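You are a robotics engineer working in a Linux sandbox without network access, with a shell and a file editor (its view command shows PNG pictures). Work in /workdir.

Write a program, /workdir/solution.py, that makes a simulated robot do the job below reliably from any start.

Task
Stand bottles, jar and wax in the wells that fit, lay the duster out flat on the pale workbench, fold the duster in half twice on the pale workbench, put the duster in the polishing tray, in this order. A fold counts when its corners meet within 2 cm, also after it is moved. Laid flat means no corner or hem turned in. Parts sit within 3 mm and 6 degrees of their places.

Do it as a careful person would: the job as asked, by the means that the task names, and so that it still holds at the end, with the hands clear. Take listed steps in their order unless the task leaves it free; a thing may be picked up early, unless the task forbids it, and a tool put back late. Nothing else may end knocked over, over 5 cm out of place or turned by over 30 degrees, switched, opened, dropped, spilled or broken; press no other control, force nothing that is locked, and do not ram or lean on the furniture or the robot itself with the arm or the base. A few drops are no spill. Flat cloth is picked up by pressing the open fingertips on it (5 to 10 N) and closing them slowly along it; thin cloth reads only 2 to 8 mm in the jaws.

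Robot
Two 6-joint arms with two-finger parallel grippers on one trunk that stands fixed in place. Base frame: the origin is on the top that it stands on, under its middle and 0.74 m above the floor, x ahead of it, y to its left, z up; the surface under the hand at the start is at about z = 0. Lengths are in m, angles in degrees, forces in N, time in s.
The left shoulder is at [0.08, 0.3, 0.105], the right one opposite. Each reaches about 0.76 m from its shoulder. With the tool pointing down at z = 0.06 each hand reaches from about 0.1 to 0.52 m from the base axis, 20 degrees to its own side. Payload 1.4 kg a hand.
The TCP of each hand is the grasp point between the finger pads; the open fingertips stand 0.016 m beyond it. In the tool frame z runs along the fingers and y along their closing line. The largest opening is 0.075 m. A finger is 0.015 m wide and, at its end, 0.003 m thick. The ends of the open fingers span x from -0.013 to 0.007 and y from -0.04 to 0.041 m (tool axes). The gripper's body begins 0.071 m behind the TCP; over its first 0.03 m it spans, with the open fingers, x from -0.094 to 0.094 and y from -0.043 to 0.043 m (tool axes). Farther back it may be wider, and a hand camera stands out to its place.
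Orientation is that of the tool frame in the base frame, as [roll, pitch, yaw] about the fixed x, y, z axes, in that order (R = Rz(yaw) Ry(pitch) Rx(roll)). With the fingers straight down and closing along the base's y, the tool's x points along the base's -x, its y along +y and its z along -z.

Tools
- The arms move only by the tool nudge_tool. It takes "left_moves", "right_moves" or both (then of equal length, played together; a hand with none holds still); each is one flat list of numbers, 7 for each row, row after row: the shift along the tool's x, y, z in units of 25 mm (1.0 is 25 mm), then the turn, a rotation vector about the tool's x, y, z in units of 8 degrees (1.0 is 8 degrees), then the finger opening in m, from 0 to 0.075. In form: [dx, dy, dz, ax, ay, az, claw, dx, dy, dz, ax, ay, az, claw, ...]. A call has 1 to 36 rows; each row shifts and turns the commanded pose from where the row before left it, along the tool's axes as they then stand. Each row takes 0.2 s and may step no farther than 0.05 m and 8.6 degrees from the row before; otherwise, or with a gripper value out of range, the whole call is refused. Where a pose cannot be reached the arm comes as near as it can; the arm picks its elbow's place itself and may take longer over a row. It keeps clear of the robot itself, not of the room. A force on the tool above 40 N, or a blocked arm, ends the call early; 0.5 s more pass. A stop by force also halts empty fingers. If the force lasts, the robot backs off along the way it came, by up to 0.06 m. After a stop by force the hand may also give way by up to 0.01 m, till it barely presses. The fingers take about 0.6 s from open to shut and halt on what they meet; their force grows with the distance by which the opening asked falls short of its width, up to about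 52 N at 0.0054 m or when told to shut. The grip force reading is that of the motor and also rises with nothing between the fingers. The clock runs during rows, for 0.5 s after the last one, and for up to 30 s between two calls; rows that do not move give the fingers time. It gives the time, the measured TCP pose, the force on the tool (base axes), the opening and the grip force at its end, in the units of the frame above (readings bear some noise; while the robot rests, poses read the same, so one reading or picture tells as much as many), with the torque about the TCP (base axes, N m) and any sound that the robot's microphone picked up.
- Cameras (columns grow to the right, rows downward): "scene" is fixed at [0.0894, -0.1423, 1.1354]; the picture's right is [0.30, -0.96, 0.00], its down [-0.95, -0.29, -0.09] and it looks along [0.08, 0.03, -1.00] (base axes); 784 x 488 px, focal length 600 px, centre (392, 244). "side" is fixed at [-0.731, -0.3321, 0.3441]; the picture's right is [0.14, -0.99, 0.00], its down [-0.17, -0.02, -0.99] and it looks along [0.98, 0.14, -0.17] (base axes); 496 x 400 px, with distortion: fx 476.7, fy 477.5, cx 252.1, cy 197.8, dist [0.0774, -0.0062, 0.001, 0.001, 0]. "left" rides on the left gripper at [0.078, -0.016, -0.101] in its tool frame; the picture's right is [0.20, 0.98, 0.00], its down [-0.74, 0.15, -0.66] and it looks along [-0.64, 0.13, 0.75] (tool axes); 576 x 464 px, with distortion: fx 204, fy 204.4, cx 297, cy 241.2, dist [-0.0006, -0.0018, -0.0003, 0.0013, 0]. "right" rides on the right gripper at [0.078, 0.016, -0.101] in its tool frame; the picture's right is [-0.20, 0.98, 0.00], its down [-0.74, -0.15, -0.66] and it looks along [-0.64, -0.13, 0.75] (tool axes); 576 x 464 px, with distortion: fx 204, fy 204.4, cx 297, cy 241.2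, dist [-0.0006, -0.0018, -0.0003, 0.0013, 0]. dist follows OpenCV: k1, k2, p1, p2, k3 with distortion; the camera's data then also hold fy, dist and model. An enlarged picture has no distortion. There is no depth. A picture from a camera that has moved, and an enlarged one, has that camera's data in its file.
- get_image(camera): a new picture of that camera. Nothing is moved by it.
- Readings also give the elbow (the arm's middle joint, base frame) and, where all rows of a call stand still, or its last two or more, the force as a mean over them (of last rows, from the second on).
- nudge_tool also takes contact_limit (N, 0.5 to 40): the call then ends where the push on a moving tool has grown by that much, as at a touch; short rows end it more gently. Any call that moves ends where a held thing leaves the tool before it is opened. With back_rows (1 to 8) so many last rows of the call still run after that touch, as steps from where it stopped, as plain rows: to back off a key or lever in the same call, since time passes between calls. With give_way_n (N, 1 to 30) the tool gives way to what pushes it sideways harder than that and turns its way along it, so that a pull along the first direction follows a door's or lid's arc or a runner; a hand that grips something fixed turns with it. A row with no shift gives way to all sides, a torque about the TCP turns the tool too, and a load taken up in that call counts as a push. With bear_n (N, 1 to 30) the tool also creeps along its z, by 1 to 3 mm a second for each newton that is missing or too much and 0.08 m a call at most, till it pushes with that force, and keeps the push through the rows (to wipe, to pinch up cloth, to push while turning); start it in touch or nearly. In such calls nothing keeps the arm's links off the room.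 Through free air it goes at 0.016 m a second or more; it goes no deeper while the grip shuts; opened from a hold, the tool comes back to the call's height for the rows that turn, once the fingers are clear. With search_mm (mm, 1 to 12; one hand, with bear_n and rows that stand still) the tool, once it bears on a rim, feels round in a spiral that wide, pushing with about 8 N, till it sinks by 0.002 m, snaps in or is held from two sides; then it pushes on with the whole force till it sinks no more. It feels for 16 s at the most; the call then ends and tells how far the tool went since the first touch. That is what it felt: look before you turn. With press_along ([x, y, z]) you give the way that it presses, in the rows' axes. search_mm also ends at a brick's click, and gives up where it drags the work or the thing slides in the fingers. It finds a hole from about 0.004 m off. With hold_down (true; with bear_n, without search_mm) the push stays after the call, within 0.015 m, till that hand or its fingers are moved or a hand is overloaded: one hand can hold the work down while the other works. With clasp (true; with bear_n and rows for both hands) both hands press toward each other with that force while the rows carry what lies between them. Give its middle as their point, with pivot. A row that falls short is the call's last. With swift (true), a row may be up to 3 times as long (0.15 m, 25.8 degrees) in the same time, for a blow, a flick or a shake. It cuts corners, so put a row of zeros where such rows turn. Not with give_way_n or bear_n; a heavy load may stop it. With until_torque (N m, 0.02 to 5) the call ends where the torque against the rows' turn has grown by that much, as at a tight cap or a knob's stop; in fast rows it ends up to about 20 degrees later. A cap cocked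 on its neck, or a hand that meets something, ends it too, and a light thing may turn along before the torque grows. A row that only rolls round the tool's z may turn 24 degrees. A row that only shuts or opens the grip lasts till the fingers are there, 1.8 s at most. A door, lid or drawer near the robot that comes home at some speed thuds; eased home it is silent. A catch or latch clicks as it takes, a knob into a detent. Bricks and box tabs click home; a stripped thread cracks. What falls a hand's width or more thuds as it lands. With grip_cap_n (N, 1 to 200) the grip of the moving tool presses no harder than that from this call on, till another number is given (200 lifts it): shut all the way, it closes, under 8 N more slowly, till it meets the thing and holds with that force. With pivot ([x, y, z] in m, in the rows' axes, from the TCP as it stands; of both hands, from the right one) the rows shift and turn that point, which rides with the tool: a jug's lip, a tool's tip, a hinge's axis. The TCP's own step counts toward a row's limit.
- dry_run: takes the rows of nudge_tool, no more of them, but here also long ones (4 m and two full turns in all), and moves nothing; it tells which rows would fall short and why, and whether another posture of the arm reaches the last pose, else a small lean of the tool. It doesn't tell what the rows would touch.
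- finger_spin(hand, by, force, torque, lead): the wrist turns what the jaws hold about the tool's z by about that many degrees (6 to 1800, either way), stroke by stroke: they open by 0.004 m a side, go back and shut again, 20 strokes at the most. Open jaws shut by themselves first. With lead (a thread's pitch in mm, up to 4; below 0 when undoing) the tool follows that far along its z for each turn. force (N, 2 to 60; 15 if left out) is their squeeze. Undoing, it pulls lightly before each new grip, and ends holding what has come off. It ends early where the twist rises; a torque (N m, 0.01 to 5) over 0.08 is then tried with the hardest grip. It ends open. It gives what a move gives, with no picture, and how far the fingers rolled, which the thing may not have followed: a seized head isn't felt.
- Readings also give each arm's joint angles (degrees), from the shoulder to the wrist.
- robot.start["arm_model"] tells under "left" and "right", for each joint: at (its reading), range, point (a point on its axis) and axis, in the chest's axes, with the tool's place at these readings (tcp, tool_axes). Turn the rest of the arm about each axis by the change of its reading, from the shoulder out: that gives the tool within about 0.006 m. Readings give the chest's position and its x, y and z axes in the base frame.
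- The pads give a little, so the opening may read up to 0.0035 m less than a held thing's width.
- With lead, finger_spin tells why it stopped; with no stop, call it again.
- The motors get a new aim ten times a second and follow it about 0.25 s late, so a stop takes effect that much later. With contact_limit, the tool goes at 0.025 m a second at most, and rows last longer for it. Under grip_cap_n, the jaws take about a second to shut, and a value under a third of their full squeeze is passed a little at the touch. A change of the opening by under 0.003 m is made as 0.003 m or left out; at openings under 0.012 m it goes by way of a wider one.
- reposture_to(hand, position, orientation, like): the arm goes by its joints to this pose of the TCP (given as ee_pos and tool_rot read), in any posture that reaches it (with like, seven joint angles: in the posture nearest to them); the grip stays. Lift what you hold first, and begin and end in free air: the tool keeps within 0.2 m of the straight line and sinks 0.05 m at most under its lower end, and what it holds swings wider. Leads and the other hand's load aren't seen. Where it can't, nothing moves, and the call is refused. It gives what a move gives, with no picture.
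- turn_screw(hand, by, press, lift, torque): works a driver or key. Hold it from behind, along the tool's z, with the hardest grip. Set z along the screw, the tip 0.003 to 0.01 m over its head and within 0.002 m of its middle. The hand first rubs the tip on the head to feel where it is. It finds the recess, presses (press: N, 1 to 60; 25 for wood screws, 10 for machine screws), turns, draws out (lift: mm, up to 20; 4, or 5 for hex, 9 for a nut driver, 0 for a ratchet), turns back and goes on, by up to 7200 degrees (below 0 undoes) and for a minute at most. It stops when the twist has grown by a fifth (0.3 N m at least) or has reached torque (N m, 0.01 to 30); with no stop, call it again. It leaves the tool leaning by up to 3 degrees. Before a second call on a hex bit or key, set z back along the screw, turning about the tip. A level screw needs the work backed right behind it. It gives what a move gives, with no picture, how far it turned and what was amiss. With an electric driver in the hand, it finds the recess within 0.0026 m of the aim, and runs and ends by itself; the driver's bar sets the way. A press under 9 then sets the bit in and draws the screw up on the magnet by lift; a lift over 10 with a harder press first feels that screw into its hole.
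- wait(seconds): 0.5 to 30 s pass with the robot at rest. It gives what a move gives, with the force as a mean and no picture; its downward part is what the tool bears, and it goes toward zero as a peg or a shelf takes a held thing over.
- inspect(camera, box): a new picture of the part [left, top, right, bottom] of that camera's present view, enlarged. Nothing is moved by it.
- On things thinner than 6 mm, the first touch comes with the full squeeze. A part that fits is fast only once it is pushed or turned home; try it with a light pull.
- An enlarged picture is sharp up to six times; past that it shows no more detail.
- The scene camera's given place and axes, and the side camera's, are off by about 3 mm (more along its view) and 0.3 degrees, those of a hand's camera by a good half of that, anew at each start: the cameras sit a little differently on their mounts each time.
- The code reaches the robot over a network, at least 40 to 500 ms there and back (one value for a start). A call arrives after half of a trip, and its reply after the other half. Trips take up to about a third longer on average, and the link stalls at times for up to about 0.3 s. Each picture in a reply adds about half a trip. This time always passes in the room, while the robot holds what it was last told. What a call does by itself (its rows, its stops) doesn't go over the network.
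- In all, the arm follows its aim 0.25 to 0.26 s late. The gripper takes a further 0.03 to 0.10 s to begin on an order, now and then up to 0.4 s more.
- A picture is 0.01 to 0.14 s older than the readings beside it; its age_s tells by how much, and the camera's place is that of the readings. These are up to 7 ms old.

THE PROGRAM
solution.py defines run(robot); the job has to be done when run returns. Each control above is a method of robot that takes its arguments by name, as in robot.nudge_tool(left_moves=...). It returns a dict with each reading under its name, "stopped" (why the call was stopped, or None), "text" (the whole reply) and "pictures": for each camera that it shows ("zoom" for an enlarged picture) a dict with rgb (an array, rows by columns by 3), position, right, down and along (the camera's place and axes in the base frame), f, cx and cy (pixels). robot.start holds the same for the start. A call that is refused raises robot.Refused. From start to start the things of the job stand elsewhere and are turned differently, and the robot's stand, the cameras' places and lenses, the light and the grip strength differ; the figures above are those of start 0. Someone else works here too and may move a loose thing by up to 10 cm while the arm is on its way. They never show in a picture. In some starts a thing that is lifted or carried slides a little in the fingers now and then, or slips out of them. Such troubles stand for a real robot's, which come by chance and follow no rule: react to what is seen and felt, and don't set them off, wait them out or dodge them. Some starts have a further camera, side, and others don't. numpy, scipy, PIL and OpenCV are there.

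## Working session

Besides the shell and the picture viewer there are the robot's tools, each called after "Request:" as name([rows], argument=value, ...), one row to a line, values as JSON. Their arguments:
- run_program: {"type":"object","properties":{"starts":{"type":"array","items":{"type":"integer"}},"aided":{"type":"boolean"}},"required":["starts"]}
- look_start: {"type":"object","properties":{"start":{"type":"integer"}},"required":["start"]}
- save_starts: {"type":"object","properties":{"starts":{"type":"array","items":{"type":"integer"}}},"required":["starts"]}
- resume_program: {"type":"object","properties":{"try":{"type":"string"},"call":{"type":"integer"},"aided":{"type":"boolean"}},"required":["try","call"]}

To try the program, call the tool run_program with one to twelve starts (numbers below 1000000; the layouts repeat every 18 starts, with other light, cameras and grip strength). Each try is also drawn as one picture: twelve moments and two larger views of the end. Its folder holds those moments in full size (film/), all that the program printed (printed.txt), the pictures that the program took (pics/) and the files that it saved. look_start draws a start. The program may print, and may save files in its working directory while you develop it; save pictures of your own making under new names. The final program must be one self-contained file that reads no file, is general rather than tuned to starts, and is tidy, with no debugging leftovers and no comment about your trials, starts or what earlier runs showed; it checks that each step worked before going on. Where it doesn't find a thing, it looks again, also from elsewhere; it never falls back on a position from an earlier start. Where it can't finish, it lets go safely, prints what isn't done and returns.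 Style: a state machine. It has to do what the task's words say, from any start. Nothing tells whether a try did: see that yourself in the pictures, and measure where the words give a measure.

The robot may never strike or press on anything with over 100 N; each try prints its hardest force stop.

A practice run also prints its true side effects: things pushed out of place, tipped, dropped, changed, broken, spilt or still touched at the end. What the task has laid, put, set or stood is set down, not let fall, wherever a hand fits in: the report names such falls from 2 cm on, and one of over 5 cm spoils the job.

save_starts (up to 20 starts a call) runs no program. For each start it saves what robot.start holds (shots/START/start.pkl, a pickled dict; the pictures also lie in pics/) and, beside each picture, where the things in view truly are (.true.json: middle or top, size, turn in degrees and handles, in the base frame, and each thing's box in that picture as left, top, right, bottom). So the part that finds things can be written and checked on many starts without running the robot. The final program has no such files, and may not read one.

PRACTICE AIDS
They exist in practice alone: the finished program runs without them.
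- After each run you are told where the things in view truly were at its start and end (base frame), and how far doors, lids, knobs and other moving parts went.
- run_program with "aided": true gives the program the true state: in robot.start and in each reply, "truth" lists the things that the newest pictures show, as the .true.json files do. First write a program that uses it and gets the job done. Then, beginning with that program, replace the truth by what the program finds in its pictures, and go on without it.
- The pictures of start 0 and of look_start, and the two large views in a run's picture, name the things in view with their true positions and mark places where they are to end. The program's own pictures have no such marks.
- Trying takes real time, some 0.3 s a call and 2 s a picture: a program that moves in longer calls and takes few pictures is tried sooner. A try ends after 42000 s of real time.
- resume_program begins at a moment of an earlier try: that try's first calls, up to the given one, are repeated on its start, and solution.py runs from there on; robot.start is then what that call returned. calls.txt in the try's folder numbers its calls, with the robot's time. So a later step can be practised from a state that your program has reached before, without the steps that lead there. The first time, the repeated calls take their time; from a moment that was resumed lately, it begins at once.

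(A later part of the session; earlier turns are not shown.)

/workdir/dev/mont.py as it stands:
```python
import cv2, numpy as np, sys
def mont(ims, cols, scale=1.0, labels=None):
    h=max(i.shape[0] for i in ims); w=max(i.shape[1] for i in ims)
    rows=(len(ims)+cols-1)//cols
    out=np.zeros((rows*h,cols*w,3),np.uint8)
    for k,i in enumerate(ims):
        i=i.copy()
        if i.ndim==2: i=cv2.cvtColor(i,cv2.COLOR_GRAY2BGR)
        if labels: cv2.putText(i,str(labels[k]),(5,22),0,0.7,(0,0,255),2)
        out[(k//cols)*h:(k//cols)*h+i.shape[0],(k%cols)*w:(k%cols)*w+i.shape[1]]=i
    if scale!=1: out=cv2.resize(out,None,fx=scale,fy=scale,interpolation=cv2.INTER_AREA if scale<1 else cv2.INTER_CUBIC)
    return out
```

View /workdir/runs/002_start0/film.png

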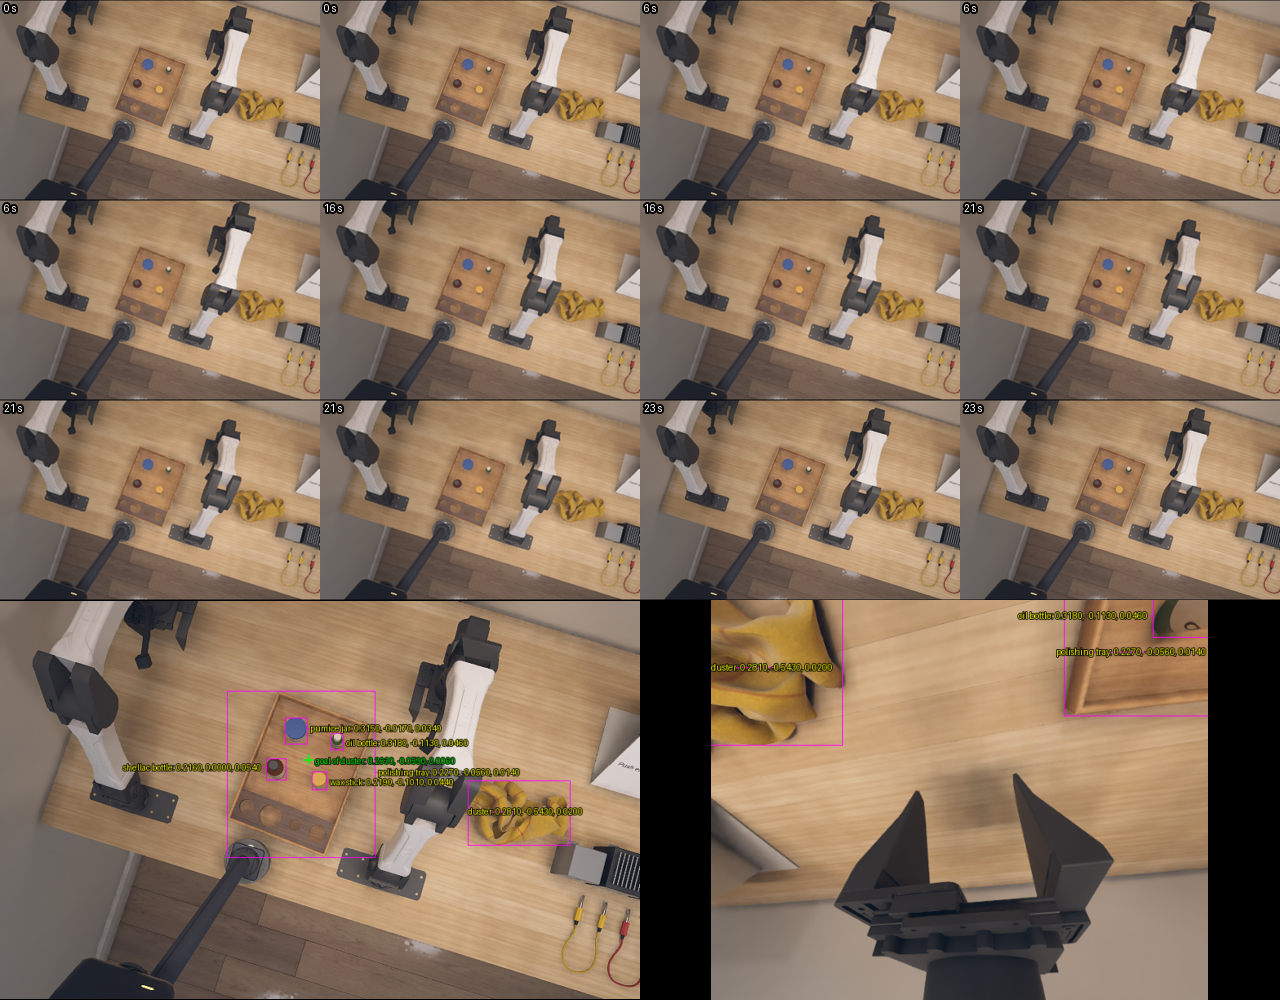

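View /workdir/runs/002_start0/pics/001_zoom.png

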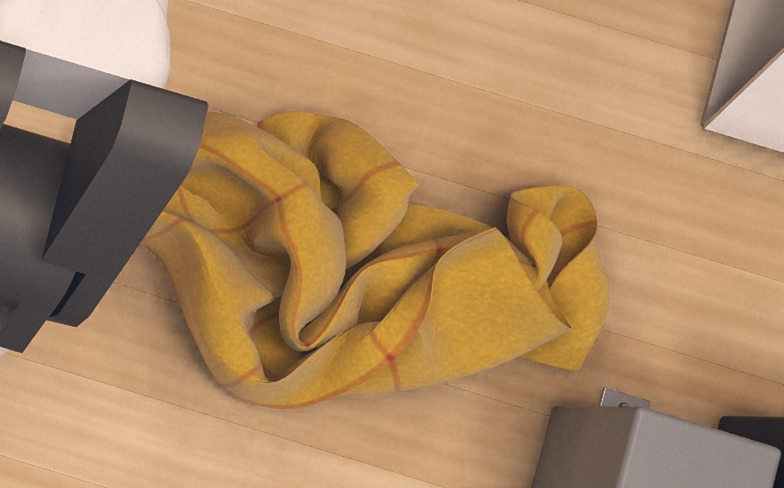

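View /workdir/runs/002_start0/pics/002_zoom.png

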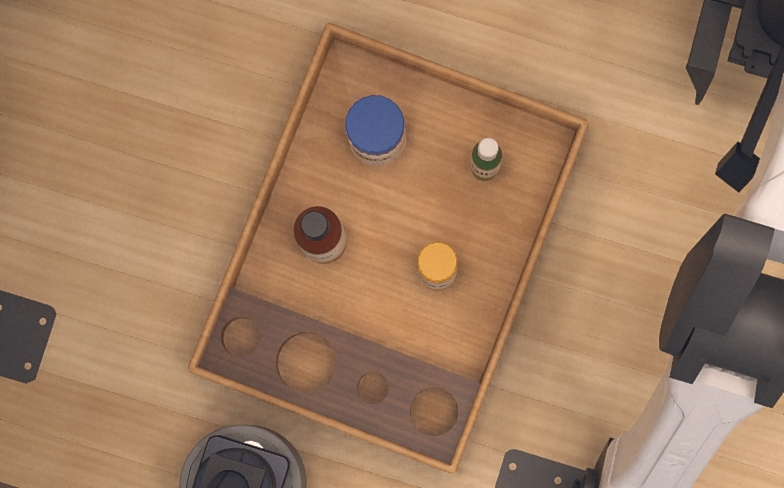

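```bash
cd /workdir; cat > dev/kin.py <<'E'
import numpy as np
from scipy.spatial.transform import Rotation as Rot
def rz(a): return Rot.from_euler('z',a,degrees=True).as_matrix()
def ry(a): return Rot.from_euler('y',a,degrees=True).as_matrix()
def rx(a): return Rot.from_euler('x',a,degrees=True).as_matrix()
def rpy(r): return Rot.from_euler('xyz',r,degrees=True).as_matrix()
def to_rpy(R): return Rot.from_matrix(R).as_euler('xyz',degrees=True)
DOWN=np.diag([-1.,1,-1])
SIDE={'left':1,'right':-1}
L1,L2,A2,L3,L4,OFF=0.264,0.2523,13.76,0.0738,0.1667,0.044
def fk(hand,q):
    """q: yaw, shoulder, elbow, pitch, swing, roll in my own convention (swing 0 = straight)"""
    B=rz(q[0]); o=np.array([0.06,0.3*SIDE[hand],0.105])
    s=o+B@[0.02,0,0]
    e=s+B@ry(q[1])@[0,0,L1]
    w=e+B@ry(q[1]+q[2]-A2)@[0,0,L2]
    R4=B@ry(q[1]+q[2]+q[3])
    c=w+R4@[0,0,L3]
    R=R4@rx(q[4])@rz(q[5])
    return c+R@[OFF,0,L4],R,(s,e,w,c)
def ik(hand,p,R):
    o=np.array([0.06,0.3*SIDE[hand],0.105])
    c=np.asarray(p)-R@[OFF,0,L4]-o
    q0=np.degrees(np.arctan2(c[1],c[0]))
    B=rz(q0)
    M=B.T@R
    z=M[:,2]
    q4=np.degrees(np.arcsin(np.clip(-z[1],-1,1)))
    pitch=np.degrees(np.arctan2(z[0],z[2]))
    if pitch<-60: pitch+=360
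    N=(ry(pitch)@rx(q4)).T@M
    q5=np.degrees(np.arctan2(N[1,0],N[0,0]))
    w=B.T@c-ry(pitch)@[0,0,L3]-[0.02,0,0]
    d=np.hypot(w[0],w[2])
    cs=(d*d-L1*L1-L2*L2)/(2*L1*L2)
    if abs(cs)>1: return None
    b=np.degrees(np.arccos(cs))
    q1=np.degrees(np.arctan2(w[0],w[2])-np.arctan2(L2*np.sin(np.radians(b)),L1+L2*cs))
    q2=b+A2
    return np.array([q0,q1,q2,pitch-q1-q2,q4,q5])
LO=np.array([-145,-85,25,-85,-85,-115.]);HI=np.array([145,115,170,85,85,115.])
def margin(q): return -99 if q is None else min((q-LO).min(),(HI-q).min())
if __name__=='__main__':
    import pickle
    for s in (0,1,8):
        d=pickle.load(open(f'shots/{s}/start.pkl','rb'))
        for h in SIDE:
            print(ik(h,d[h+'_ee_pos'],rpy(d[h+'_tool_rot'])).round(1),d[h+'_joint angles'])
    print(ik('right',[0.4007,-0.2971,0.0159],rpy([179.8,0.7,179.9])))
    for tilt in (0,15,30,45,60,90):
        print('tilt',tilt)
        for z in (0.015,0.06,0.1,0.15,0.2,0.25,0.3,0.35,0.4,0.45,0.5):
            out=[]
            for roll in (0,90):
                ok=[r for r in np.arange(0.04,0.8,0.005) if margin(ik('left',[0.06+r,0.3,z],ry(-tilt)@DOWN@rz(roll)))>0]
                out.append((round(ok[0],3).item(),round(ok[-1],3).item()) if ok else None)
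            print('  z',z,out)
E
python3 dev/kin.py
```

```text
[-0.2 24.8 73.6 81.4  0.3 -0.5] [0.2, 24.7, 0.0, 73.7, 81.3, 89.7, 0.5]
[ 0.2 24.8 72.9 81.8 -0.3  0.4] [0.2, 24.8, 0.0, 72.9, 81.7, 89.7, 0.4]
[-0.2 24.8 72.5 82.6  0.4 -0.5] [0.2, 24.8, 0.0, 72.5, 82.6, 89.6, 0.5]
[ 0.2 24.8 72.8 82.2 -0.4  0.5] [0.2, 24.8, 0.0, 72.9, 82.2, 89.6, 0.5]
[-0.3 24.5 78.2 76.9  0.2 -0.5] [0.3, 24.5, 0.0, 78.2, 76.9, 89.8, 0.5]
[ 0.2 24.7 73.  81.7 -0.3  0.5] [0.2, 24.8, 0.0, 72.9, 81.8, 89.7, 0.5]
[ 0.33612267 27.7791836  94.86429575 56.65501869 -0.19466615  0.43609264]
tilt 0
  z 0.015 [(0.04, 0.46), (0.04, 0.505)]
  z 0.06 [(0.04, 0.435), (0.04, 0.475)]
  z 0.1 [(0.05, 0.4), (0.085, 0.44)]
  z 0.15 [(0.135, 0.315), (0.175, 0.355)]
  z 0.2 [None, None]
  z 0.25 [None, None]
  z 0.3 [None, None]
  z 0.35 [None, None]
  z 0.4 [None, None]
  z 0.45 [None, None]
  z 0.5 [None, None]
tilt 15
  z 0.015 [(0.04, 0.53), (0.04, 0.57)]
  z 0.06 [(0.04, 0.51), (0.055, 0.555)]
  z 0.1 [(0.05, 0.49), (0.08, 0.54)]
  z 0.15 [(0.085, 0.455), (0.115, 0.505)]
  z 0.2 [(0.155, 0.385), (0.175, 0.445)]
  z 0.25 [None, None]
  z 0.3 [None, None]
  z 0.35 [None, None]
  z 0.4 [None, None]
  z 0.45 [None, None]
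  z 0.5 [None, None]
tilt 30
  z 0.015 [(0.065, 0.595), (0.04, 0.635)]
  z 0.06 [(0.05, 0.58), (0.085, 0.625)]
  z 0.1 [(0.05, 0.56), (0.1, 0.61)]
  z 0.15 [(0.065, 0.535), (0.115, 0.585)]
  z 0.2 [(0.095, 0.495), (0.135, 0.55)]
  z 0.25 [(0.15, 0.445), (0.17, 0.51)]
  z 0.3 [None, (0.245, 0.43)]
  z 0.35 [None, None]
  z 0.4 [None, None]
  z 0.45 [None, None]
  z 0.5 [None, None]
tilt 45
  z 0.015 [(0.135, 0.66), (0.06, 0.695)]
  z 0.06 [(0.115, 0.645), (0.11, 0.685)]
  z 0.1 [(0.09, 0.63), (0.125, 0.67)]
  z 0.15 [(0.09, 0.605), (0.13, 0.65)]
  z 0.2 [(0.09, 0.575), (0.14, 0.625)]
  z 0.25 [(0.09, 0.535), (0.15, 0.59)]
  z 0.3 [(0.13, 0.485), (0.165, 0.545)]
  z 0.35 [(0.205, 0.41), (0.2, 0.485)]
  z 0.4 [None, (0.33, 0.355)]
  z 0.45 [None, None]
  z 0.5 [None, None]
tilt 60
  z 0.015 [(0.29, 0.715), (0.085, 0.735)]
  z 0.06 [(0.18, 0.705), (0.125, 0.73)]
  z 0.1 [(0.16, 0.695), (0.145, 0.725)]
  z 0.15 [(0.125, 0.675), (0.15, 0.71)]
  z 0.2 [(0.125, 0.65), (0.155, 0.69)]
  z 0.25 [(0.125, 0.62), (0.16, 0.665)]
  z 0.3 [(0.125, 0.575), (0.165, 0.63)]
  z 0.35 [(0.125, 0.52), (0.17, 0.585)]
  z 0.4 [(0.15, 0.445), (0.185, 0.525)]
  z 0.45 [None, (0.22, 0.44)]
  z 0.5 [None, None]
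tilt 90
  z 0.015 [(0.525, 0.77), (0.105, 0.76)]
  z 0.06 [(0.46, 0.77), (0.105, 0.77)]
  z 0.1 [(0.365, 0.77), (0.105, 0.77)]
  z 0.15 [(0.32, 0.765), (0.355, 0.77)]
  z 0.2 [(0.225, 0.755), (0.305, 0.76)]
  z 0.25 [(0.19, 0.735), (0.195, 0.75)]
  z 0.3 [(0.17, 0.715), (0.175, 0.73)]
  z 0.35 [(0.17, 0.685), (0.175, 0.71)]
  z 0.4 [(0.17, 0.645), (0.175, 0.675)]
  z 0.45 [(0.17, 0.595), (0.175, 0.635)]
  z 0.5 [(0.17, 0.525), (0.175, 0.585)]
```

Request:
save_starts(starts=[18,19,20,21,22,23,24,25,26,27,28,29,30,31,32,33,34,35])

```text
shots/18: start.pkl, pics/000_scene.true.json, pics/000_right.true.json, pics/000_left.true.json, pics/000_side.true.json
shots/19: start.pkl, pics/000_scene.true.json, pics/000_right.true.json, pics/000_left.true.json, pics/000_side.true.json
shots/20: start.pkl, pics/000_scene.true.json, pics/000_right.true.json, pics/000_left.true.json, pics/000_side.true.json
shots/21: start.pkl, pics/000_scene.true.json, pics/000_right.true.json, pics/000_left.true.json, pics/000_side.true.json
shots/22: start.pkl, pics/000_scene.true.json, pics/000_right.true.json, pics/000_left.true.json, pics/000_side.true.json
shots/23: start.pkl, pics/000_scene.true.json, pics/000_right.true.json, pics/000_left.true.json, pics/000_side.true.json
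shots/24: start.pkl, pics/000_scene.true.json, pics/000_right.true.json, pics/000_left.true.json, pics/000_side.true.json
shots/25: start.pkl, pics/000_scene.true.json, pics/000_right.true.json, pics/000_left.true.json, pics/000_side.true.json
shots/26: start.pkl, pics/000_scene.true.json, pics/000_right.true.json, pics/000_left.true.json, pics/000_side.true.json
shots/27: start.pkl, pics/000_scene.true.json, pics/000_right.true.json, pics/000_left.true.json, pics/000_side.true.json
shots/28: start.pkl, pics/000_scene.true.json, pics/000_right.true.json, pics/000_left.true.json, pics/000_side.true.json
shots/29: start.pkl, pics/000_scene.true.json, pics/000_right.true.json, pics/000_left.true.json, pics/000_side.true.json
shots/30: start.pkl, pics/000_scene.true.json, pics/000_right.true.json, pics/000_left.true.json, pics/000_side.true.json
shots/31: start.pkl, pics/000_scene.true.json, pics/000_right.true.json, pics/000_left.true.json, pics/000_side.true.json
shots/32: start.pkl, pics/000_scene.true.json, pics/000_right.true.json, pics/000_left.true.json, pics/000_side.true.json
shots/33: start.pkl, pics/000_scene.true.json, pics/000_right.true.json, pics/000_left.true.json, pics/000_side.true.json
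shots/34: start.pkl, pics/000_scene.true.json, pics/000_right.true.json, pics/000_left.true.json, pics/000_side.true.json
shots/35: start.pkl, pics/000_scene.true.json, pics/000_right.true.json, pics/000_left.true.json, pics/000_side.true.json
```

```bash
cd /workdir; cat > dev/cam.py <<'E'
import numpy as np, cv2, pickle, json
def project(c,P):
    P=np.asarray(P,float); d=P-np.asarray(c['position'])
    z=d@np.asarray(c['along']); x=d@np.asarray(c['right'])/z; y=d@np.asarray(c['down'])/z
    if c.get('dist') is not None:
        k1,k2,p1,p2,k3=c['dist']; r2=x*x+y*y; g=1+k1*r2+k2*r2*r2+k3*r2**3
        x,y=x*g+2*p1*x*y+p2*(r2+2*x*x), y*g+p1*(r2+2*y*y)+2*p2*x*y
    return np.stack([c['f']*x+c['cx'],c.get('fy',c['f'])*y+c['cy']],-1)
def ortho(c,x0,x1,y0,y1,res,z=0,img=None):
    xs=np.arange(x1,x0,-res); ys=np.arange(y1,y0,-res)
    X,Y=np.meshgrid(xs,ys,indexing='ij')
    uv=project(c,np.stack([X,Y,np.full_like(X,z)],-1)).astype(np.float32)-0.5
    return cv2.remap(c['rgb'] if img is None else img,uv[...,0],uv[...,1],cv2.INTER_LINEAR)
def load(path):
    c=json.load(open(path[:-4]+'.json')); c['rgb']=cv2.imread(path)[...,::-1].copy(); return c
def start(s): return pickle.load(open(f'/workdir/shots/{s}/start.pkl','rb'))
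def truth(s): return json.load(open(f'/workdir/shots/{s}/pics/000_scene.true.json'))['things']
E
python3 -c "
import sys; sys.path.insert(0,'dev')
from mont import *; from cam import *
for a in range(2):
    ims=[]
    for s in range(a*18,a*18+18):
        d=start(s); c=d['pictures']['scene']
        o=ortho(c,-0.3,0.75,-0.85,0.85,0.0035)[...,::-1].copy()
        ims.append(o)
        if a: print(s,list(d['pictures']),c['position'],c['f'],c['rgb'].shape,c.get('dist'),d['pictures']['left']['f'],d['pictures']['left']['rgb'].shape,[ (t['centre'],t['lies_open']) for t in truth(s) if t['name']=='duster'])
    cv2.imwrite(f'view/orth{a}.png',mont(ims,4,1,list(range(a*18,a*18+18))))
"
```

```text
18 ['scene', 'right', 'left', 'side'] [-0.0049 -0.1546  1.12  ] 670.4 (488, 784, 3) None 204.0 (464, 576, 3) [([0.281, -0.543, 0.02], 0.23)]
19 ['scene', 'right', 'left', 'side'] [0.1348 0.0284 1.155 ] 422.4 (488, 784, 3) None 204.0 (464, 576, 3) [([0.223, 0.576, 0.02], 0.25)]
20 ['scene', 'right', 'left', 'side'] [0.5611 0.1955 1.0652] 643.7 (488, 784, 3) None 204.0 (464, 576, 3) [([0.304, 0.62, 0.022], 0.25)]
21 ['scene', 'right', 'left', 'side'] [0.0584 0.1231 1.4381] 670.4 (488, 784, 3) None 204.0 (464, 576, 3) [([0.266, 0.511, 0.023], 0.19)]
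22 ['scene', 'right', 'left', 'side'] [0.5752 0.324  1.0432] 670.4 (488, 784, 3) None 204.0 (464, 576, 3) [([0.226, 0.581, 0.02], 0.2)]
23 ['scene', 'right', 'left', 'side'] [-0.0146  0.1136  1.1035] 610.4 (488, 784, 3) None 204.0 (464, 576, 3) [([0.132, 0.553, 0.02], 0.22)]
24 ['scene', 'right', 'left', 'side'] [ 0.2024 -0.0391  1.1603] 480.0 (488, 784, 3) None 204.0 (464, 576, 3) [([0.23, 0.628, 0.024], 0.19)]
25 ['scene', 'right', 'left', 'side'] [0.416  0.2584 1.0716] 568.8 (488, 784, 3) None 204.0 (464, 576, 3) [([0.313, 0.556, 0.023], 0.19)]
26 ['scene', 'right', 'left', 'side'] [0.2891 0.0361 1.1287] 432.1 (488, 784, 3) None 204.0 (464, 576, 3) [([0.328, 0.651, 0.022], 0.26)]
27 ['scene', 'right', 'left', 'side'] [0.5625 0.0881 1.4337] 670.4 (488, 784, 3) None 204.0 (464, 576, 3) [([0.294, 0.571, 0.017], 0.27)]
28 ['scene', 'right', 'left', 'side'] [0.5725 0.3271 1.1254] 571.2 (488, 784, 3) None 204.0 (464, 576, 3) [([0.305, 0.626, 0.022], 0.23)]
29 ['scene', 'right', 'left', 'side'] [0.0971 0.1764 1.0974] 670.4 (488, 784, 3) None 204.0 (464, 576, 3) [([0.179, 0.561, 0.021], 0.21)]
30 ['scene', 'right', 'left', 'side'] [ 0.1643 -0.3688  1.1237] 440.6 (488, 784, 3) None 204.0 (464, 576, 3) [([0.27, -0.635, 0.028], 0.19)]
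31 ['scene', 'right', 'left', 'side'] [0.0544 0.359  1.1386] 460.4 (488, 784, 3) None 204.0 (464, 576, 3) [([0.276, 0.694, 0.048], 0.21)]
32 ['scene', 'right', 'left', 'side'] [0.0342 0.3114 1.0471] 530.0 (488, 784, 3) None 204.0 (464, 576, 3) [([0.353, 0.472, 0.019], 0.26)]
33 ['scene', 'right', 'left', 'side'] [0.4998 0.3397 1.1134] 670.4 (488, 784, 3) None 204.0 (464, 576, 3) [([0.297, 0.564, 0.021], 0.21)]
34 ['scene', 'right', 'left', 'side'] [0.3719 0.2823 1.0645] 490.9 (488, 784, 3) None 204.0 (464, 576, 3) [([0.305, 0.494, 0.02], 0.27)]
35 ['scene', 'right', 'left', 'side'] [0.3027 0.295  1.1179] 498.1 (488, 784, 3) None 204.0 (464, 576, 3) [([0.325, 0.448, 0.021], 0.21)]
```

View /workdir/view/orth1.png

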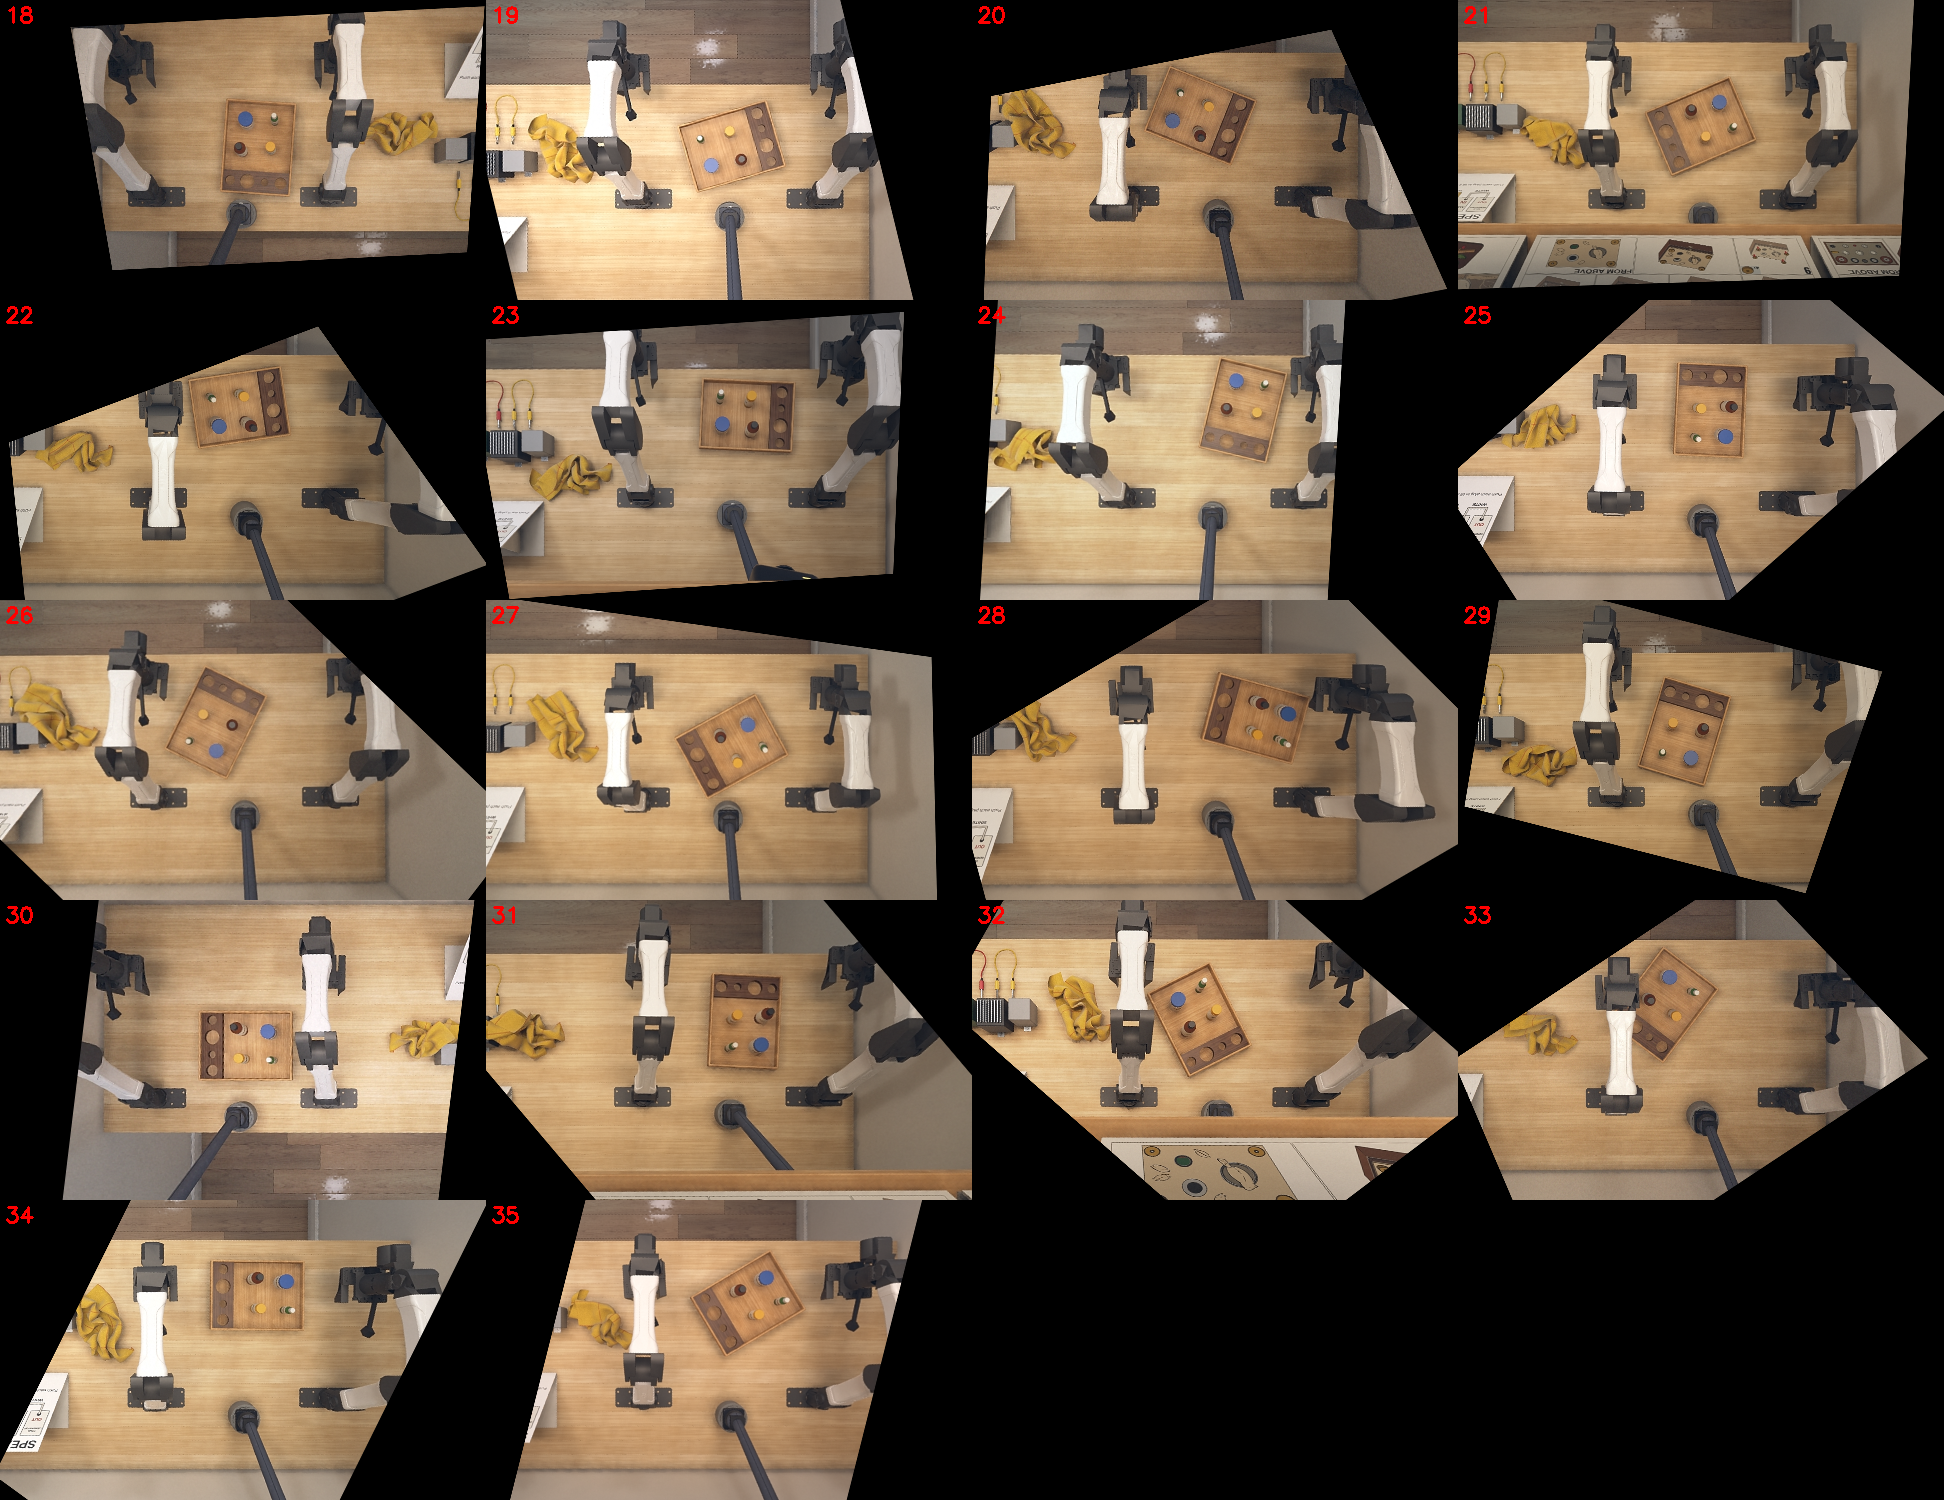

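```bash
cd /workdir; cat > dev/lib.py <<'E'
import numpy as np, cv2, pickle, time, json
from kin import *
from cam import project, ortho
A=np.array
def unit(v): v=np.asarray(v,float); return v/np.linalg.norm(v)
def tool(azim,tilt=0,roll=0):
    """fingers lean by tilt toward azim; roll about the fingers"""
    return rz(azim)@ry(-tilt)@DOWN@rz(roll)
def azimuth(hand,p): return np.degrees(np.arctan2(p[1]-0.3*SIDE[hand],p[0]-0.06))
class Rig:
    def __init__(s,robot):
        s.robot=robot; s.r=robot.start; s.n=0
        if 'left_ee_pos' not in s.r: s.r=robot.wait(seconds=0.5)
        s.aim={h:s.pose(h) for h in SIDE}; s.w={h:s.r[h+'_width'] for h in SIDE}
    def pose(s,h): return A(s.r[h+'_ee_pos'],float),rpy(s.r[h+'_tool_rot'])
    def force(s,h): return A(s.r.get(h+'_mean force',s.r[h+'_contact_force']),float)
    def rows(s,h,way,step,turn):
        p,R=s.aim[h]; w=s.w[h]; out=[]
        for wp in way:
            p2=p if wp[0] is None else A(wp[0],float); R2=R if wp[1] is None else wp[1]
            w2=w if len(wp)<3 or wp[2] is None else wp[2]
            rv=Rot.from_matrix(R.T@R2).as_rotvec(degrees=True)
            n=max(1,int(np.ceil(np.linalg.norm(p2-p)/step-1e-6)),int(np.ceil(np.linalg.norm(rv)/turn-1e-6)),wp[3] if len(wp)>3 else 1)
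            for k in range(n):
                Rk=R@Rot.from_rotvec(rv*k/n,degrees=True).as_matrix()
                out.append([*(Rk.T@(p2-p)/n/0.025),*(rv/n/8),w+(w2-w)*(k+1)/n])
            p,R,w=p2,R2,w2
        return out,(p,R),w
    def go(s,ways,step=0.03,turn=8,**kw):
        rows={}
        for h,way in ways.items():
            rows[h],s.aim[h],s.w[h]=s.rows(h,way,step,turn)
        n=max(len(r) for r in rows.values())
        for h in rows: rows[h]+=[[0]*6+[s.w[h]]]*(n-len(rows[h]))
        for k in range(0,n,36):
            s.r=s.robot.nudge_tool(**{h+'_moves':[float(x) for r in rows[h][k:k+36] for x in r] for h in rows},**kw)
            odd=[l for l in s.r['text'].split('\n') if not any(l.startswith(x) for x in('clock','left_','right_','chest','left joints','right joints'))]
            if odd and not (kw.get('contact_limit') and len(odd)==1 and 'changed by as much' in odd[0]): print('   !',s.r['clock'],odd)
            if s.r['stopped'] or any('out of reach' in l for l in odd):
                for h in rows: s.aim[h]=s.pose(h)
                if s.r['stopped']: return False
        if kw.get('bear_n') or kw.get('give_way_n'):
            for h in rows: s.aim[h]=s.pose(h)
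        return True
    def move(s,h,p=None,R=None,w=None,**kw): return s.go({h:[(p,R,w)]},**kw)
    def settle(s,h,tol=0.001,n=2):
        for _ in range(n):
            t=s.aim[h]; m=s.pose(h)
            if np.linalg.norm(t[0]-m[0])<tol: break
            s.aim[h]=m; s.move(h,t[0],t[1])
    def grip(s,h,w,n=1,**kw): return s.go({h:[(None,None,w,n)]},**kw)
    def pic(s,cam,box=None):
        r=s.robot.get_image(camera=cam) if box is None else s.robot.inspect(camera=cam,box=[float(b) for b in box])
        s.truth=r.get('truth')
        return r['pictures']['zoom' if box is not None else cam]
    def thing(s,name):
        for t in s.truth or []:
            if t['name']==name: return t
    def zoom(s,cam,P,pad=0.0):
        c=s.robot.start['pictures'][cam] if cam in s.robot.start.get('pictures',{}) and cam in('scene','side') else s.pic(cam)
        uv=project(c,A(P)); H,W=c['rgb'].shape[:2]
        lo=np.clip(uv.min(0),0,[W-10,H-10]); hi=np.clip(uv.max(0),lo+10,[W,H])
        return s.pic(cam,[int(lo[0]),int(lo[1]),int(hi[0]),int(hi[1])])
    def save(s,c,name):
        s.n+=1
        f=f'v{s.n:03d}_{name}'
        cv2.imwrite(f+'.png',c['rgb'][...,::-1])
        json.dump({k:(v.tolist() if hasattr(v,'tolist') else v) for k,v in c.items() if k!='rgb'}|{'truth':s.truth,'r':{k:v for k,v in s.r.items() if k.startswith(('left_','right_'))}},open(f+'.json','w'))
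    def say(s,h,tag=''):
        print(tag,s.r['clock'],'pos',s.r[h+'_ee_pos'],'aim',s.aim[h][0].round(4),'rot',s.r[h+'_tool_rot'],'F',s.force(h),'w',s.r[h+'_width'],s.r[h+'_grasp_force'])
E
cat > solution.py <<'E'
import sys; sys.path.insert(0,'/workdir/dev')
from lib import *
def run(robot):
    g=Rig(robot); h='right'
    def park():
        g.go({h:[([0.35,-0.3,0.2],tool(0,45)),([0.3,-0.15,0.3],tool(30,60))]},step=0.045)
    def look(tag):
        c=g.zoom('scene',[[0.05,-0.2,0],[0.65,-0.2,0],[0.05,-0.75,0],[0.65,-0.75,0]]); g.save(c,tag)
        d=g.thing('duster'); print(tag,d and (d.get('own_corners'),d.get('lies_open'),d['top_z']))
        return d
    def pinch(p,roll=0):
        az=azimuth(h,p); R=tool(az,0,roll)
        g.go({h:[([p[0],p[1],0.2],tool(az,30,roll),0.05),([p[0],p[1],0.09],R)]},step=0.045); g.settle(h); g.say(h,'above')
        g.move(h,[p[0],p[1],0.0],R,step=0.005,contact_limit=5); g.say(h,'touch')
        g.save(g.pic(h),'touch')
        g.grip(h,0.0,8,bear_n=6); g.say(h,'shut')
        g.save(g.pic(h),'shut')
        return az
    park(); d=look('start')
    c=A(d['own_corners'][1]); m=A(d['centre'])
    p=c+0.02*unit(m-c)
    az=pinch(p)
    g.go({h:[([p[0],p[1],0.1],tool(az,10)),([0.4,-0.45,0.3],tool(az,60)),([0.45,-0.42,0.46],tool(az,80))]},step=0.025); g.say(h,'up')
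    g.save(g.zoom('side',[[0.4,-0.2,0],[0.4,-0.7,0.55]]),'hang'); d=g.thing('duster'); print(d)
    g.save(g.pic(h),'hang')
    g.go({h:[([0.3,-0.42,0.4],tool(az,65)),([0.3,-0.42,0.3],tool(az,50)),([0.55,-0.42,0.05],tool(-14,30)),([0.6,-0.42,0.025],tool(-14,30))]},step=0.025); g.say(h,'down')
    g.grip(h,0.04); g.move(h,[0.55,-0.42,0.15],tool(-14,45))
    park(); d=look('laid')
E
```

```text
(no output)
```

Request:
run_program(starts=[0], aided=true)

```text
start 0: the program ran to its end; ended at 37 s after 17 calls; force stops 0; side effects: none; picture: runs/004_start0/film.png
truly, at the start (base frame, m): polishing tray middle [0.227, -0.056, 0.014], turned 86.0 degrees; shellac bottle middle [0.216, 0.0, 0.054], turned 86.0 degrees; oil bottle middle [0.318, -0.113, 0.046], turned 86.0 degrees; pumice jar middle [0.315, -0.017, 0.034], turned 86.0 degrees; wax stick middle [0.219, -0.101, 0.044], turned 86.0 degrees; duster middle [0.281, -0.543, 0.02], its own corners [[0.243, -0.427, 0.001], [0.34, -0.489, 0.001], [0.264, -0.643, 0.001], [0.31, -0.592, 0.065]], 23% lying open; pale workbench top [0.34, -0.345, 0.0], turned 90.0 degrees; polishing tray top [0.263, -0.059, 0.006], turned 86.0 degrees; bass port middle [0.415, -0.25, -0.301], turned -90.0 degrees; tweeter middle [0.415, -0.325, -0.311], turned -90.0 degrees; woofer middle [0.415, -0.41, -0.303], turned -90.0 degrees
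truly, at the end (base frame, m): polishing tray middle [0.227, -0.056, 0.014], turned 86.0 degrees; shellac bottle middle [0.216, 0.0, 0.054], turned 86.0 degrees; oil bottle middle [0.318, -0.113, 0.046], turned 86.0 degrees; pumice jar middle [0.315, -0.017, 0.034], turned 86.0 degrees; wax stick middle [0.219, -0.101, 0.044], turned 86.0 degrees; duster middle [0.451, -0.418, 0.011], its own corners [[0.445, -0.44, 0.001], [0.509, -0.401, 0.001], [0.365, -0.458, 0.001], [0.311, -0.421, 0.001]], 33% lying open; pale workbench top [0.34, -0.345, 0.0], turned 90.0 degrees; polishing tray top [0.263, -0.059, 0.006], turned 86.0 degrees
start ([[0.243, -0.427, 0.001], [0.34, -0.489, 0.001], [0.264, -0.643, 0.001], [0.31, -0.592, 0.065]], 0.23, 0.065)
above 9.0 pos [0.3253, -0.5026, 0.0896] aim [ 0.3256 -0.5021  0.09  ] rot [180.0, 0.0, 142.8] F [-1.1  0.9 -2.5] w 0.0496 0.1
touch 13.1 pos [0.3243, -0.503, 0.0192] aim [ 0.3243 -0.503   0.0192] rot [-179.9, 0.1, 142.9] F [-1.2  1.6  0. ] w 0.0496 0.1
shut 17.6 pos [0.3218, -0.5025, 0.0179] aim [ 0.3218 -0.5025  0.0179] rot [-179.8, -0.2, 142.9] F [-0.21  0.15  6.93] w 0.0014 51.6
up 22.8 pos [0.4495, -0.4222, 0.459] aim [ 0.45 -0.42  0.46] rot [175.1, 80.6, 138.0] F [-2.6 -0.3 -5.4] w 0.0014 52.1
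{'name': 'duster', 'centre': [0.462, -0.43, 0.268], 'corners': [[0.411, -0.386, 0.189], [0.443, -0.508, 0.129], [0.518, -0.45, 0.323], [0.449, -0.328, 0.22]], 'top_z': 0.433, 'own_corners': [[0.51, -0.448, 0.227], [0.518, -0.45, 0.323], [0.482, -0.483, 0.125], [0.405, -0.433, 0.078]], 'lies_open': 0.13}
down 30.3 pos [0.6053, -0.4227, 0.0287] aim [ 0.6   -0.42   0.025] rot [179.8, 31.3, 165.8] F [-8.4  2.1  2.5] w 0.0014 52.2
laid ([[0.445, -0.44, 0.001], [0.509, -0.401, 0.001], [0.365, -0.458, 0.001], [0.311, -0.421, 0.001]], 0.33, 0.034)
```

```bash
cd /workdir; cat > dev/mv.py <<'E'
import sys,glob,os; sys.path.insert(0,'/workdir/dev')
from mont import *
run=sys.argv[1]; pat=sys.argv[2] if len(sys.argv)>2 else 'v*'; cols=int(sys.argv[3]) if len(sys.argv)>3 else 3; sc=float(sys.argv[4]) if len(sys.argv)>4 else 0.6
fs=[]
for r in sorted(glob.glob(f'/workdir/runs/{run}')):
  for p in pat.split(','): fs+=sorted(glob.glob(f'{r}/{p}.png')+glob.glob(f'{r}/{p}.jpg'))
a=int(sys.argv[5]) if len(sys.argv)>5 else 0; b=int(sys.argv[6]) if len(sys.argv)>6 else 40
print(len(fs)); fs=fs[a:b]
cv2.imwrite('/workdir/view/m.png',mont([cv2.imread(f) for f in fs],cols,sc,[(f.split('/')[3].split('start')[1]+':' if '*' in run else '')+os.path.basename(f)[:-4] for f in fs]))
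E
python3 dev/mv.py 004_start0
```

```text
6
```

View /workdir/view/m.png

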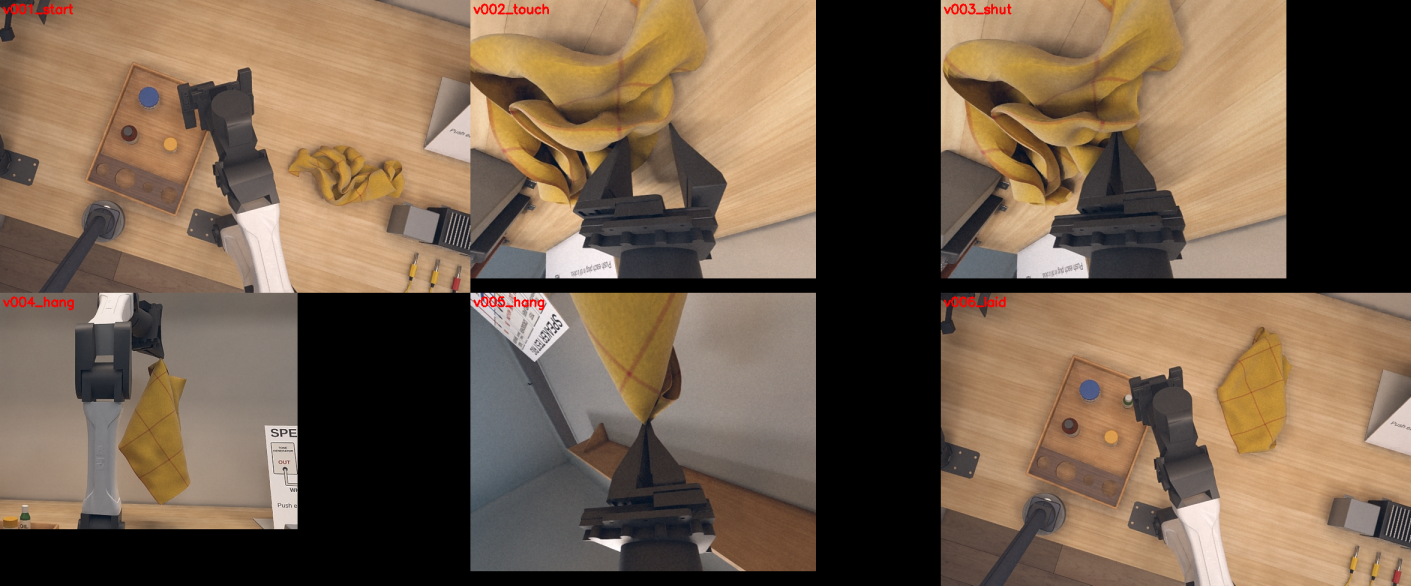

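```bash
cd /workdir; python3 -c "
import sys; sys.path.insert(0,'dev')
from mont import *; from cam import *
c=load('runs/004_start0/v006_laid.png'); o=ortho(c,0.25,0.7,-0.6,-0.25,0.0006)[...,::-1].copy()
h=cv2.resize(cv2.imread('runs/004_start0/v004_hang.png')[80:380,150:350],None,fx=2.5,fy=2.5)
cv2.imwrite('view/m.png',mont([o,h],2))
"
```

```text
(no output)
```

View /workdir/view/m.png

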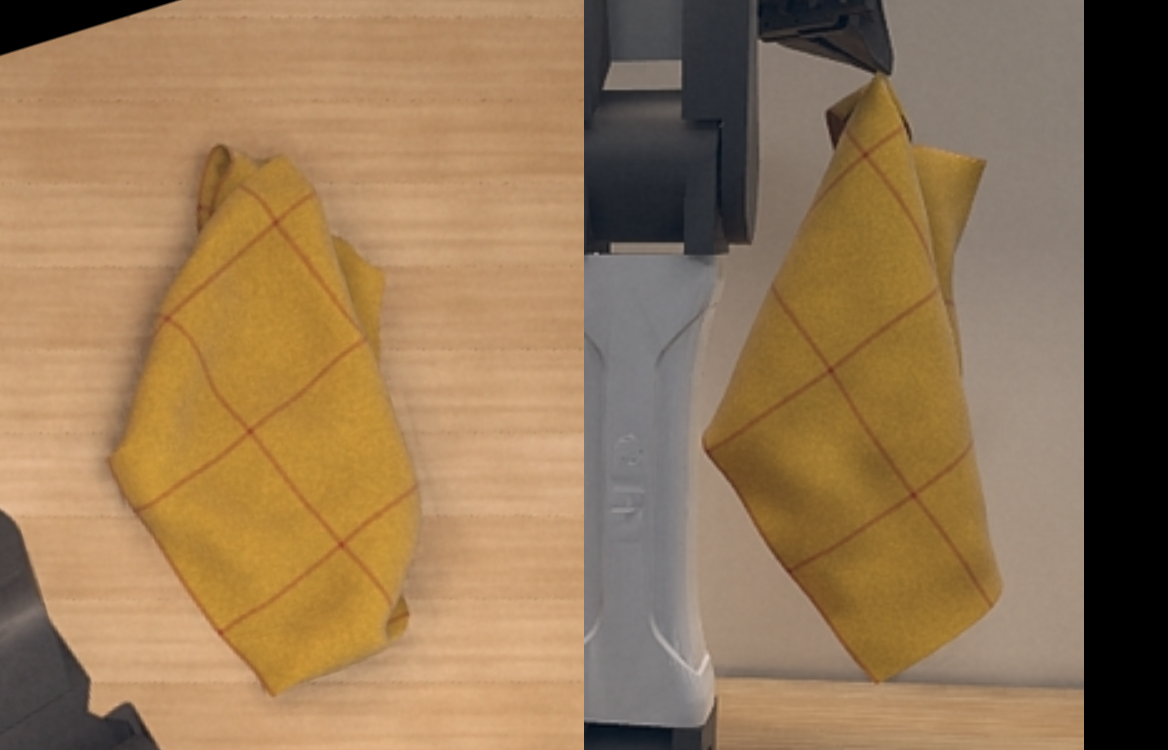

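```bash
cd /workdir; cat > dev/exp.py <<'E'
from lib import *
class X(Rig):
    def __init__(s,robot,h,scene=None):
        super().__init__(robot); s.h=h; s.sg=SIDE[h]
    def park(s):
        h=s.h; p,R=s.aim[h]; az=azimuth(h,p); r=np.hypot(p[0]-0.06,p[1]-0.3*s.sg)
        way=[]
        if p[2]<0.1: way.append(([p[0],p[1],0.11],None))
        way+=[([0.06+0.3*np.cos(np.radians(az)),0.3*s.sg+0.3*np.sin(np.radians(az)),0.27],tool(az,55)),([0.27,0.12*s.sg,0.3],tool(-40*s.sg,60))]
        s.go({h:way},step=0.048)
    def look(s,tag):
        c=s.pic('scene'); d=s.thing('duster'); b=d['box']; pad=25
        c=s.pic('scene',[max(0,b[0]-pad),max(0,b[1]-pad),min(784,b[2]+pad),min(488,b[3]+pad)])
        s.save(c,tag); d=s.thing('duster')
        y0=0.45*s.sg
        o=ortho(c,0.1,0.7,y0-0.3,y0+0.3,0.0012)[...,::-1].copy()
        for k,q in enumerate(d.get('own_corners',[])):
            uv=(int((y0+0.3-q[1])/0.0012),int((0.7-q[0])/0.0012)); cv2.circle(o,uv,4,(255,0,0),1); cv2.putText(o,str(k),uv,0,0.5,(255,0,0),1)
        cv2.imwrite(f'o{s.n:03d}_{tag}.png',o)
        print(tag,d.get('own_corners'),d.get('lies_open'),d['top_z'],{k:v for k,v in d.items() if k not in('name','centre','corners','own_corners','lies_open','top_z','box')})
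        s.d=d; s.C=A(d.get('own_corners',d['corners'])); return d
    def orient(s,p,close=None,tilt=None):
        """tool over p; fingers closing along the direction close (deg)"""
        h=s.h; az=azimuth(h,p); r=np.hypot(p[0]-0.06,p[1]-0.3*s.sg)
        if tilt is None: tilt=float(np.clip((r-0.42)*230,0,45))
        roll=0 if close is None else (close-(az+90)+90)%180-90
        return az,tilt,-roll
    def pinch(s,p,close=None,w=0.04,f=6,shots=False,tilt=None):
        h=s.h; az,tilt,roll=s.orient(p,close,tilt); R=tool(az,tilt,roll); s.roll=roll
        q=A([p[0],p[1],0])-0.016*R[:,2]
        s.go({h:[([q[0],q[1],0.18],tool(az,max(tilt,30)+5,roll),w),([q[0],q[1],0.07],R)]},step=0.048); s.settle(h)
        s.move(h,[q[0],q[1],0.0],R,step=0.005,contact_limit=5); s.say(h,' touch')
        if shots: s.save(s.pic(h),'touch')
        s.grip(h,0.0,8,bear_n=f,press_along=[float(x) for x in R.T@[0,0,-1]]); s.say(h,' shut')
        if shots: s.save(s.pic(h),'shut')
    def carry(s,pts,step=0.025,roll=None):
        """fingertip path; leans as little as the arm needs"""
        h=s.h; way=[]; roll=s.roll if roll is None else roll
        for k,p in enumerate(pts):
            az=azimuth(h,p); rl=p[3] if len(p)>3 else roll; p=A(p[:3],float)
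            for tilt in range(0,100,3):
                R=tool(az,tilt,rl)
                if margin(ik(h,p-0.016*R[:,2],R))>4: break
            else: print('unreachable',p)
            way.append((p-0.016*R[:,2],R)); s.roll=rl
        s.go({h:way},step=step,turn=6)
    def drop(s,w=0.03):
        h=s.h; s.grip(h,w,2); p=s.aim[h][0]; s.move(h,p+[0,0,0.05])
def line(a,b,n): return [A(a)+(A(b)-A(a))*k/n for k in range(1,n+1)]
E
cat > solution.py <<'E'
import sys; sys.path.insert(0,'/workdir/dev')
from exp import *
def run(robot):
    g=X(robot,'right')
    g.look('a')
    for it in range(4):
        C=g.C; k=np.argmin(C[:,0]); m=A(g.d['centre'])
        d=unit((m-C[k])[:2]); p=C[k][:2]+0.018*d
        g.pinch(p,np.degrees(np.arctan2(d[1],d[0]))+(90 if it%2 else 0),shots=True)
        g.carry(line([*p,0],[0.36,-0.43,0.5],5))
        robot.wait(seconds=1)
        g.save(g.pic('side',[230,60,430,300]),'hang')
        g.carry(line([0.36,-0.43,0.5],[0.24,-0.43,0.43],2)+line([0.24,-0.43,0.43],[0.63,-0.43,0.015],8))
        g.drop(); g.park(); g.look('b')
E
```

```text
(no output)
```

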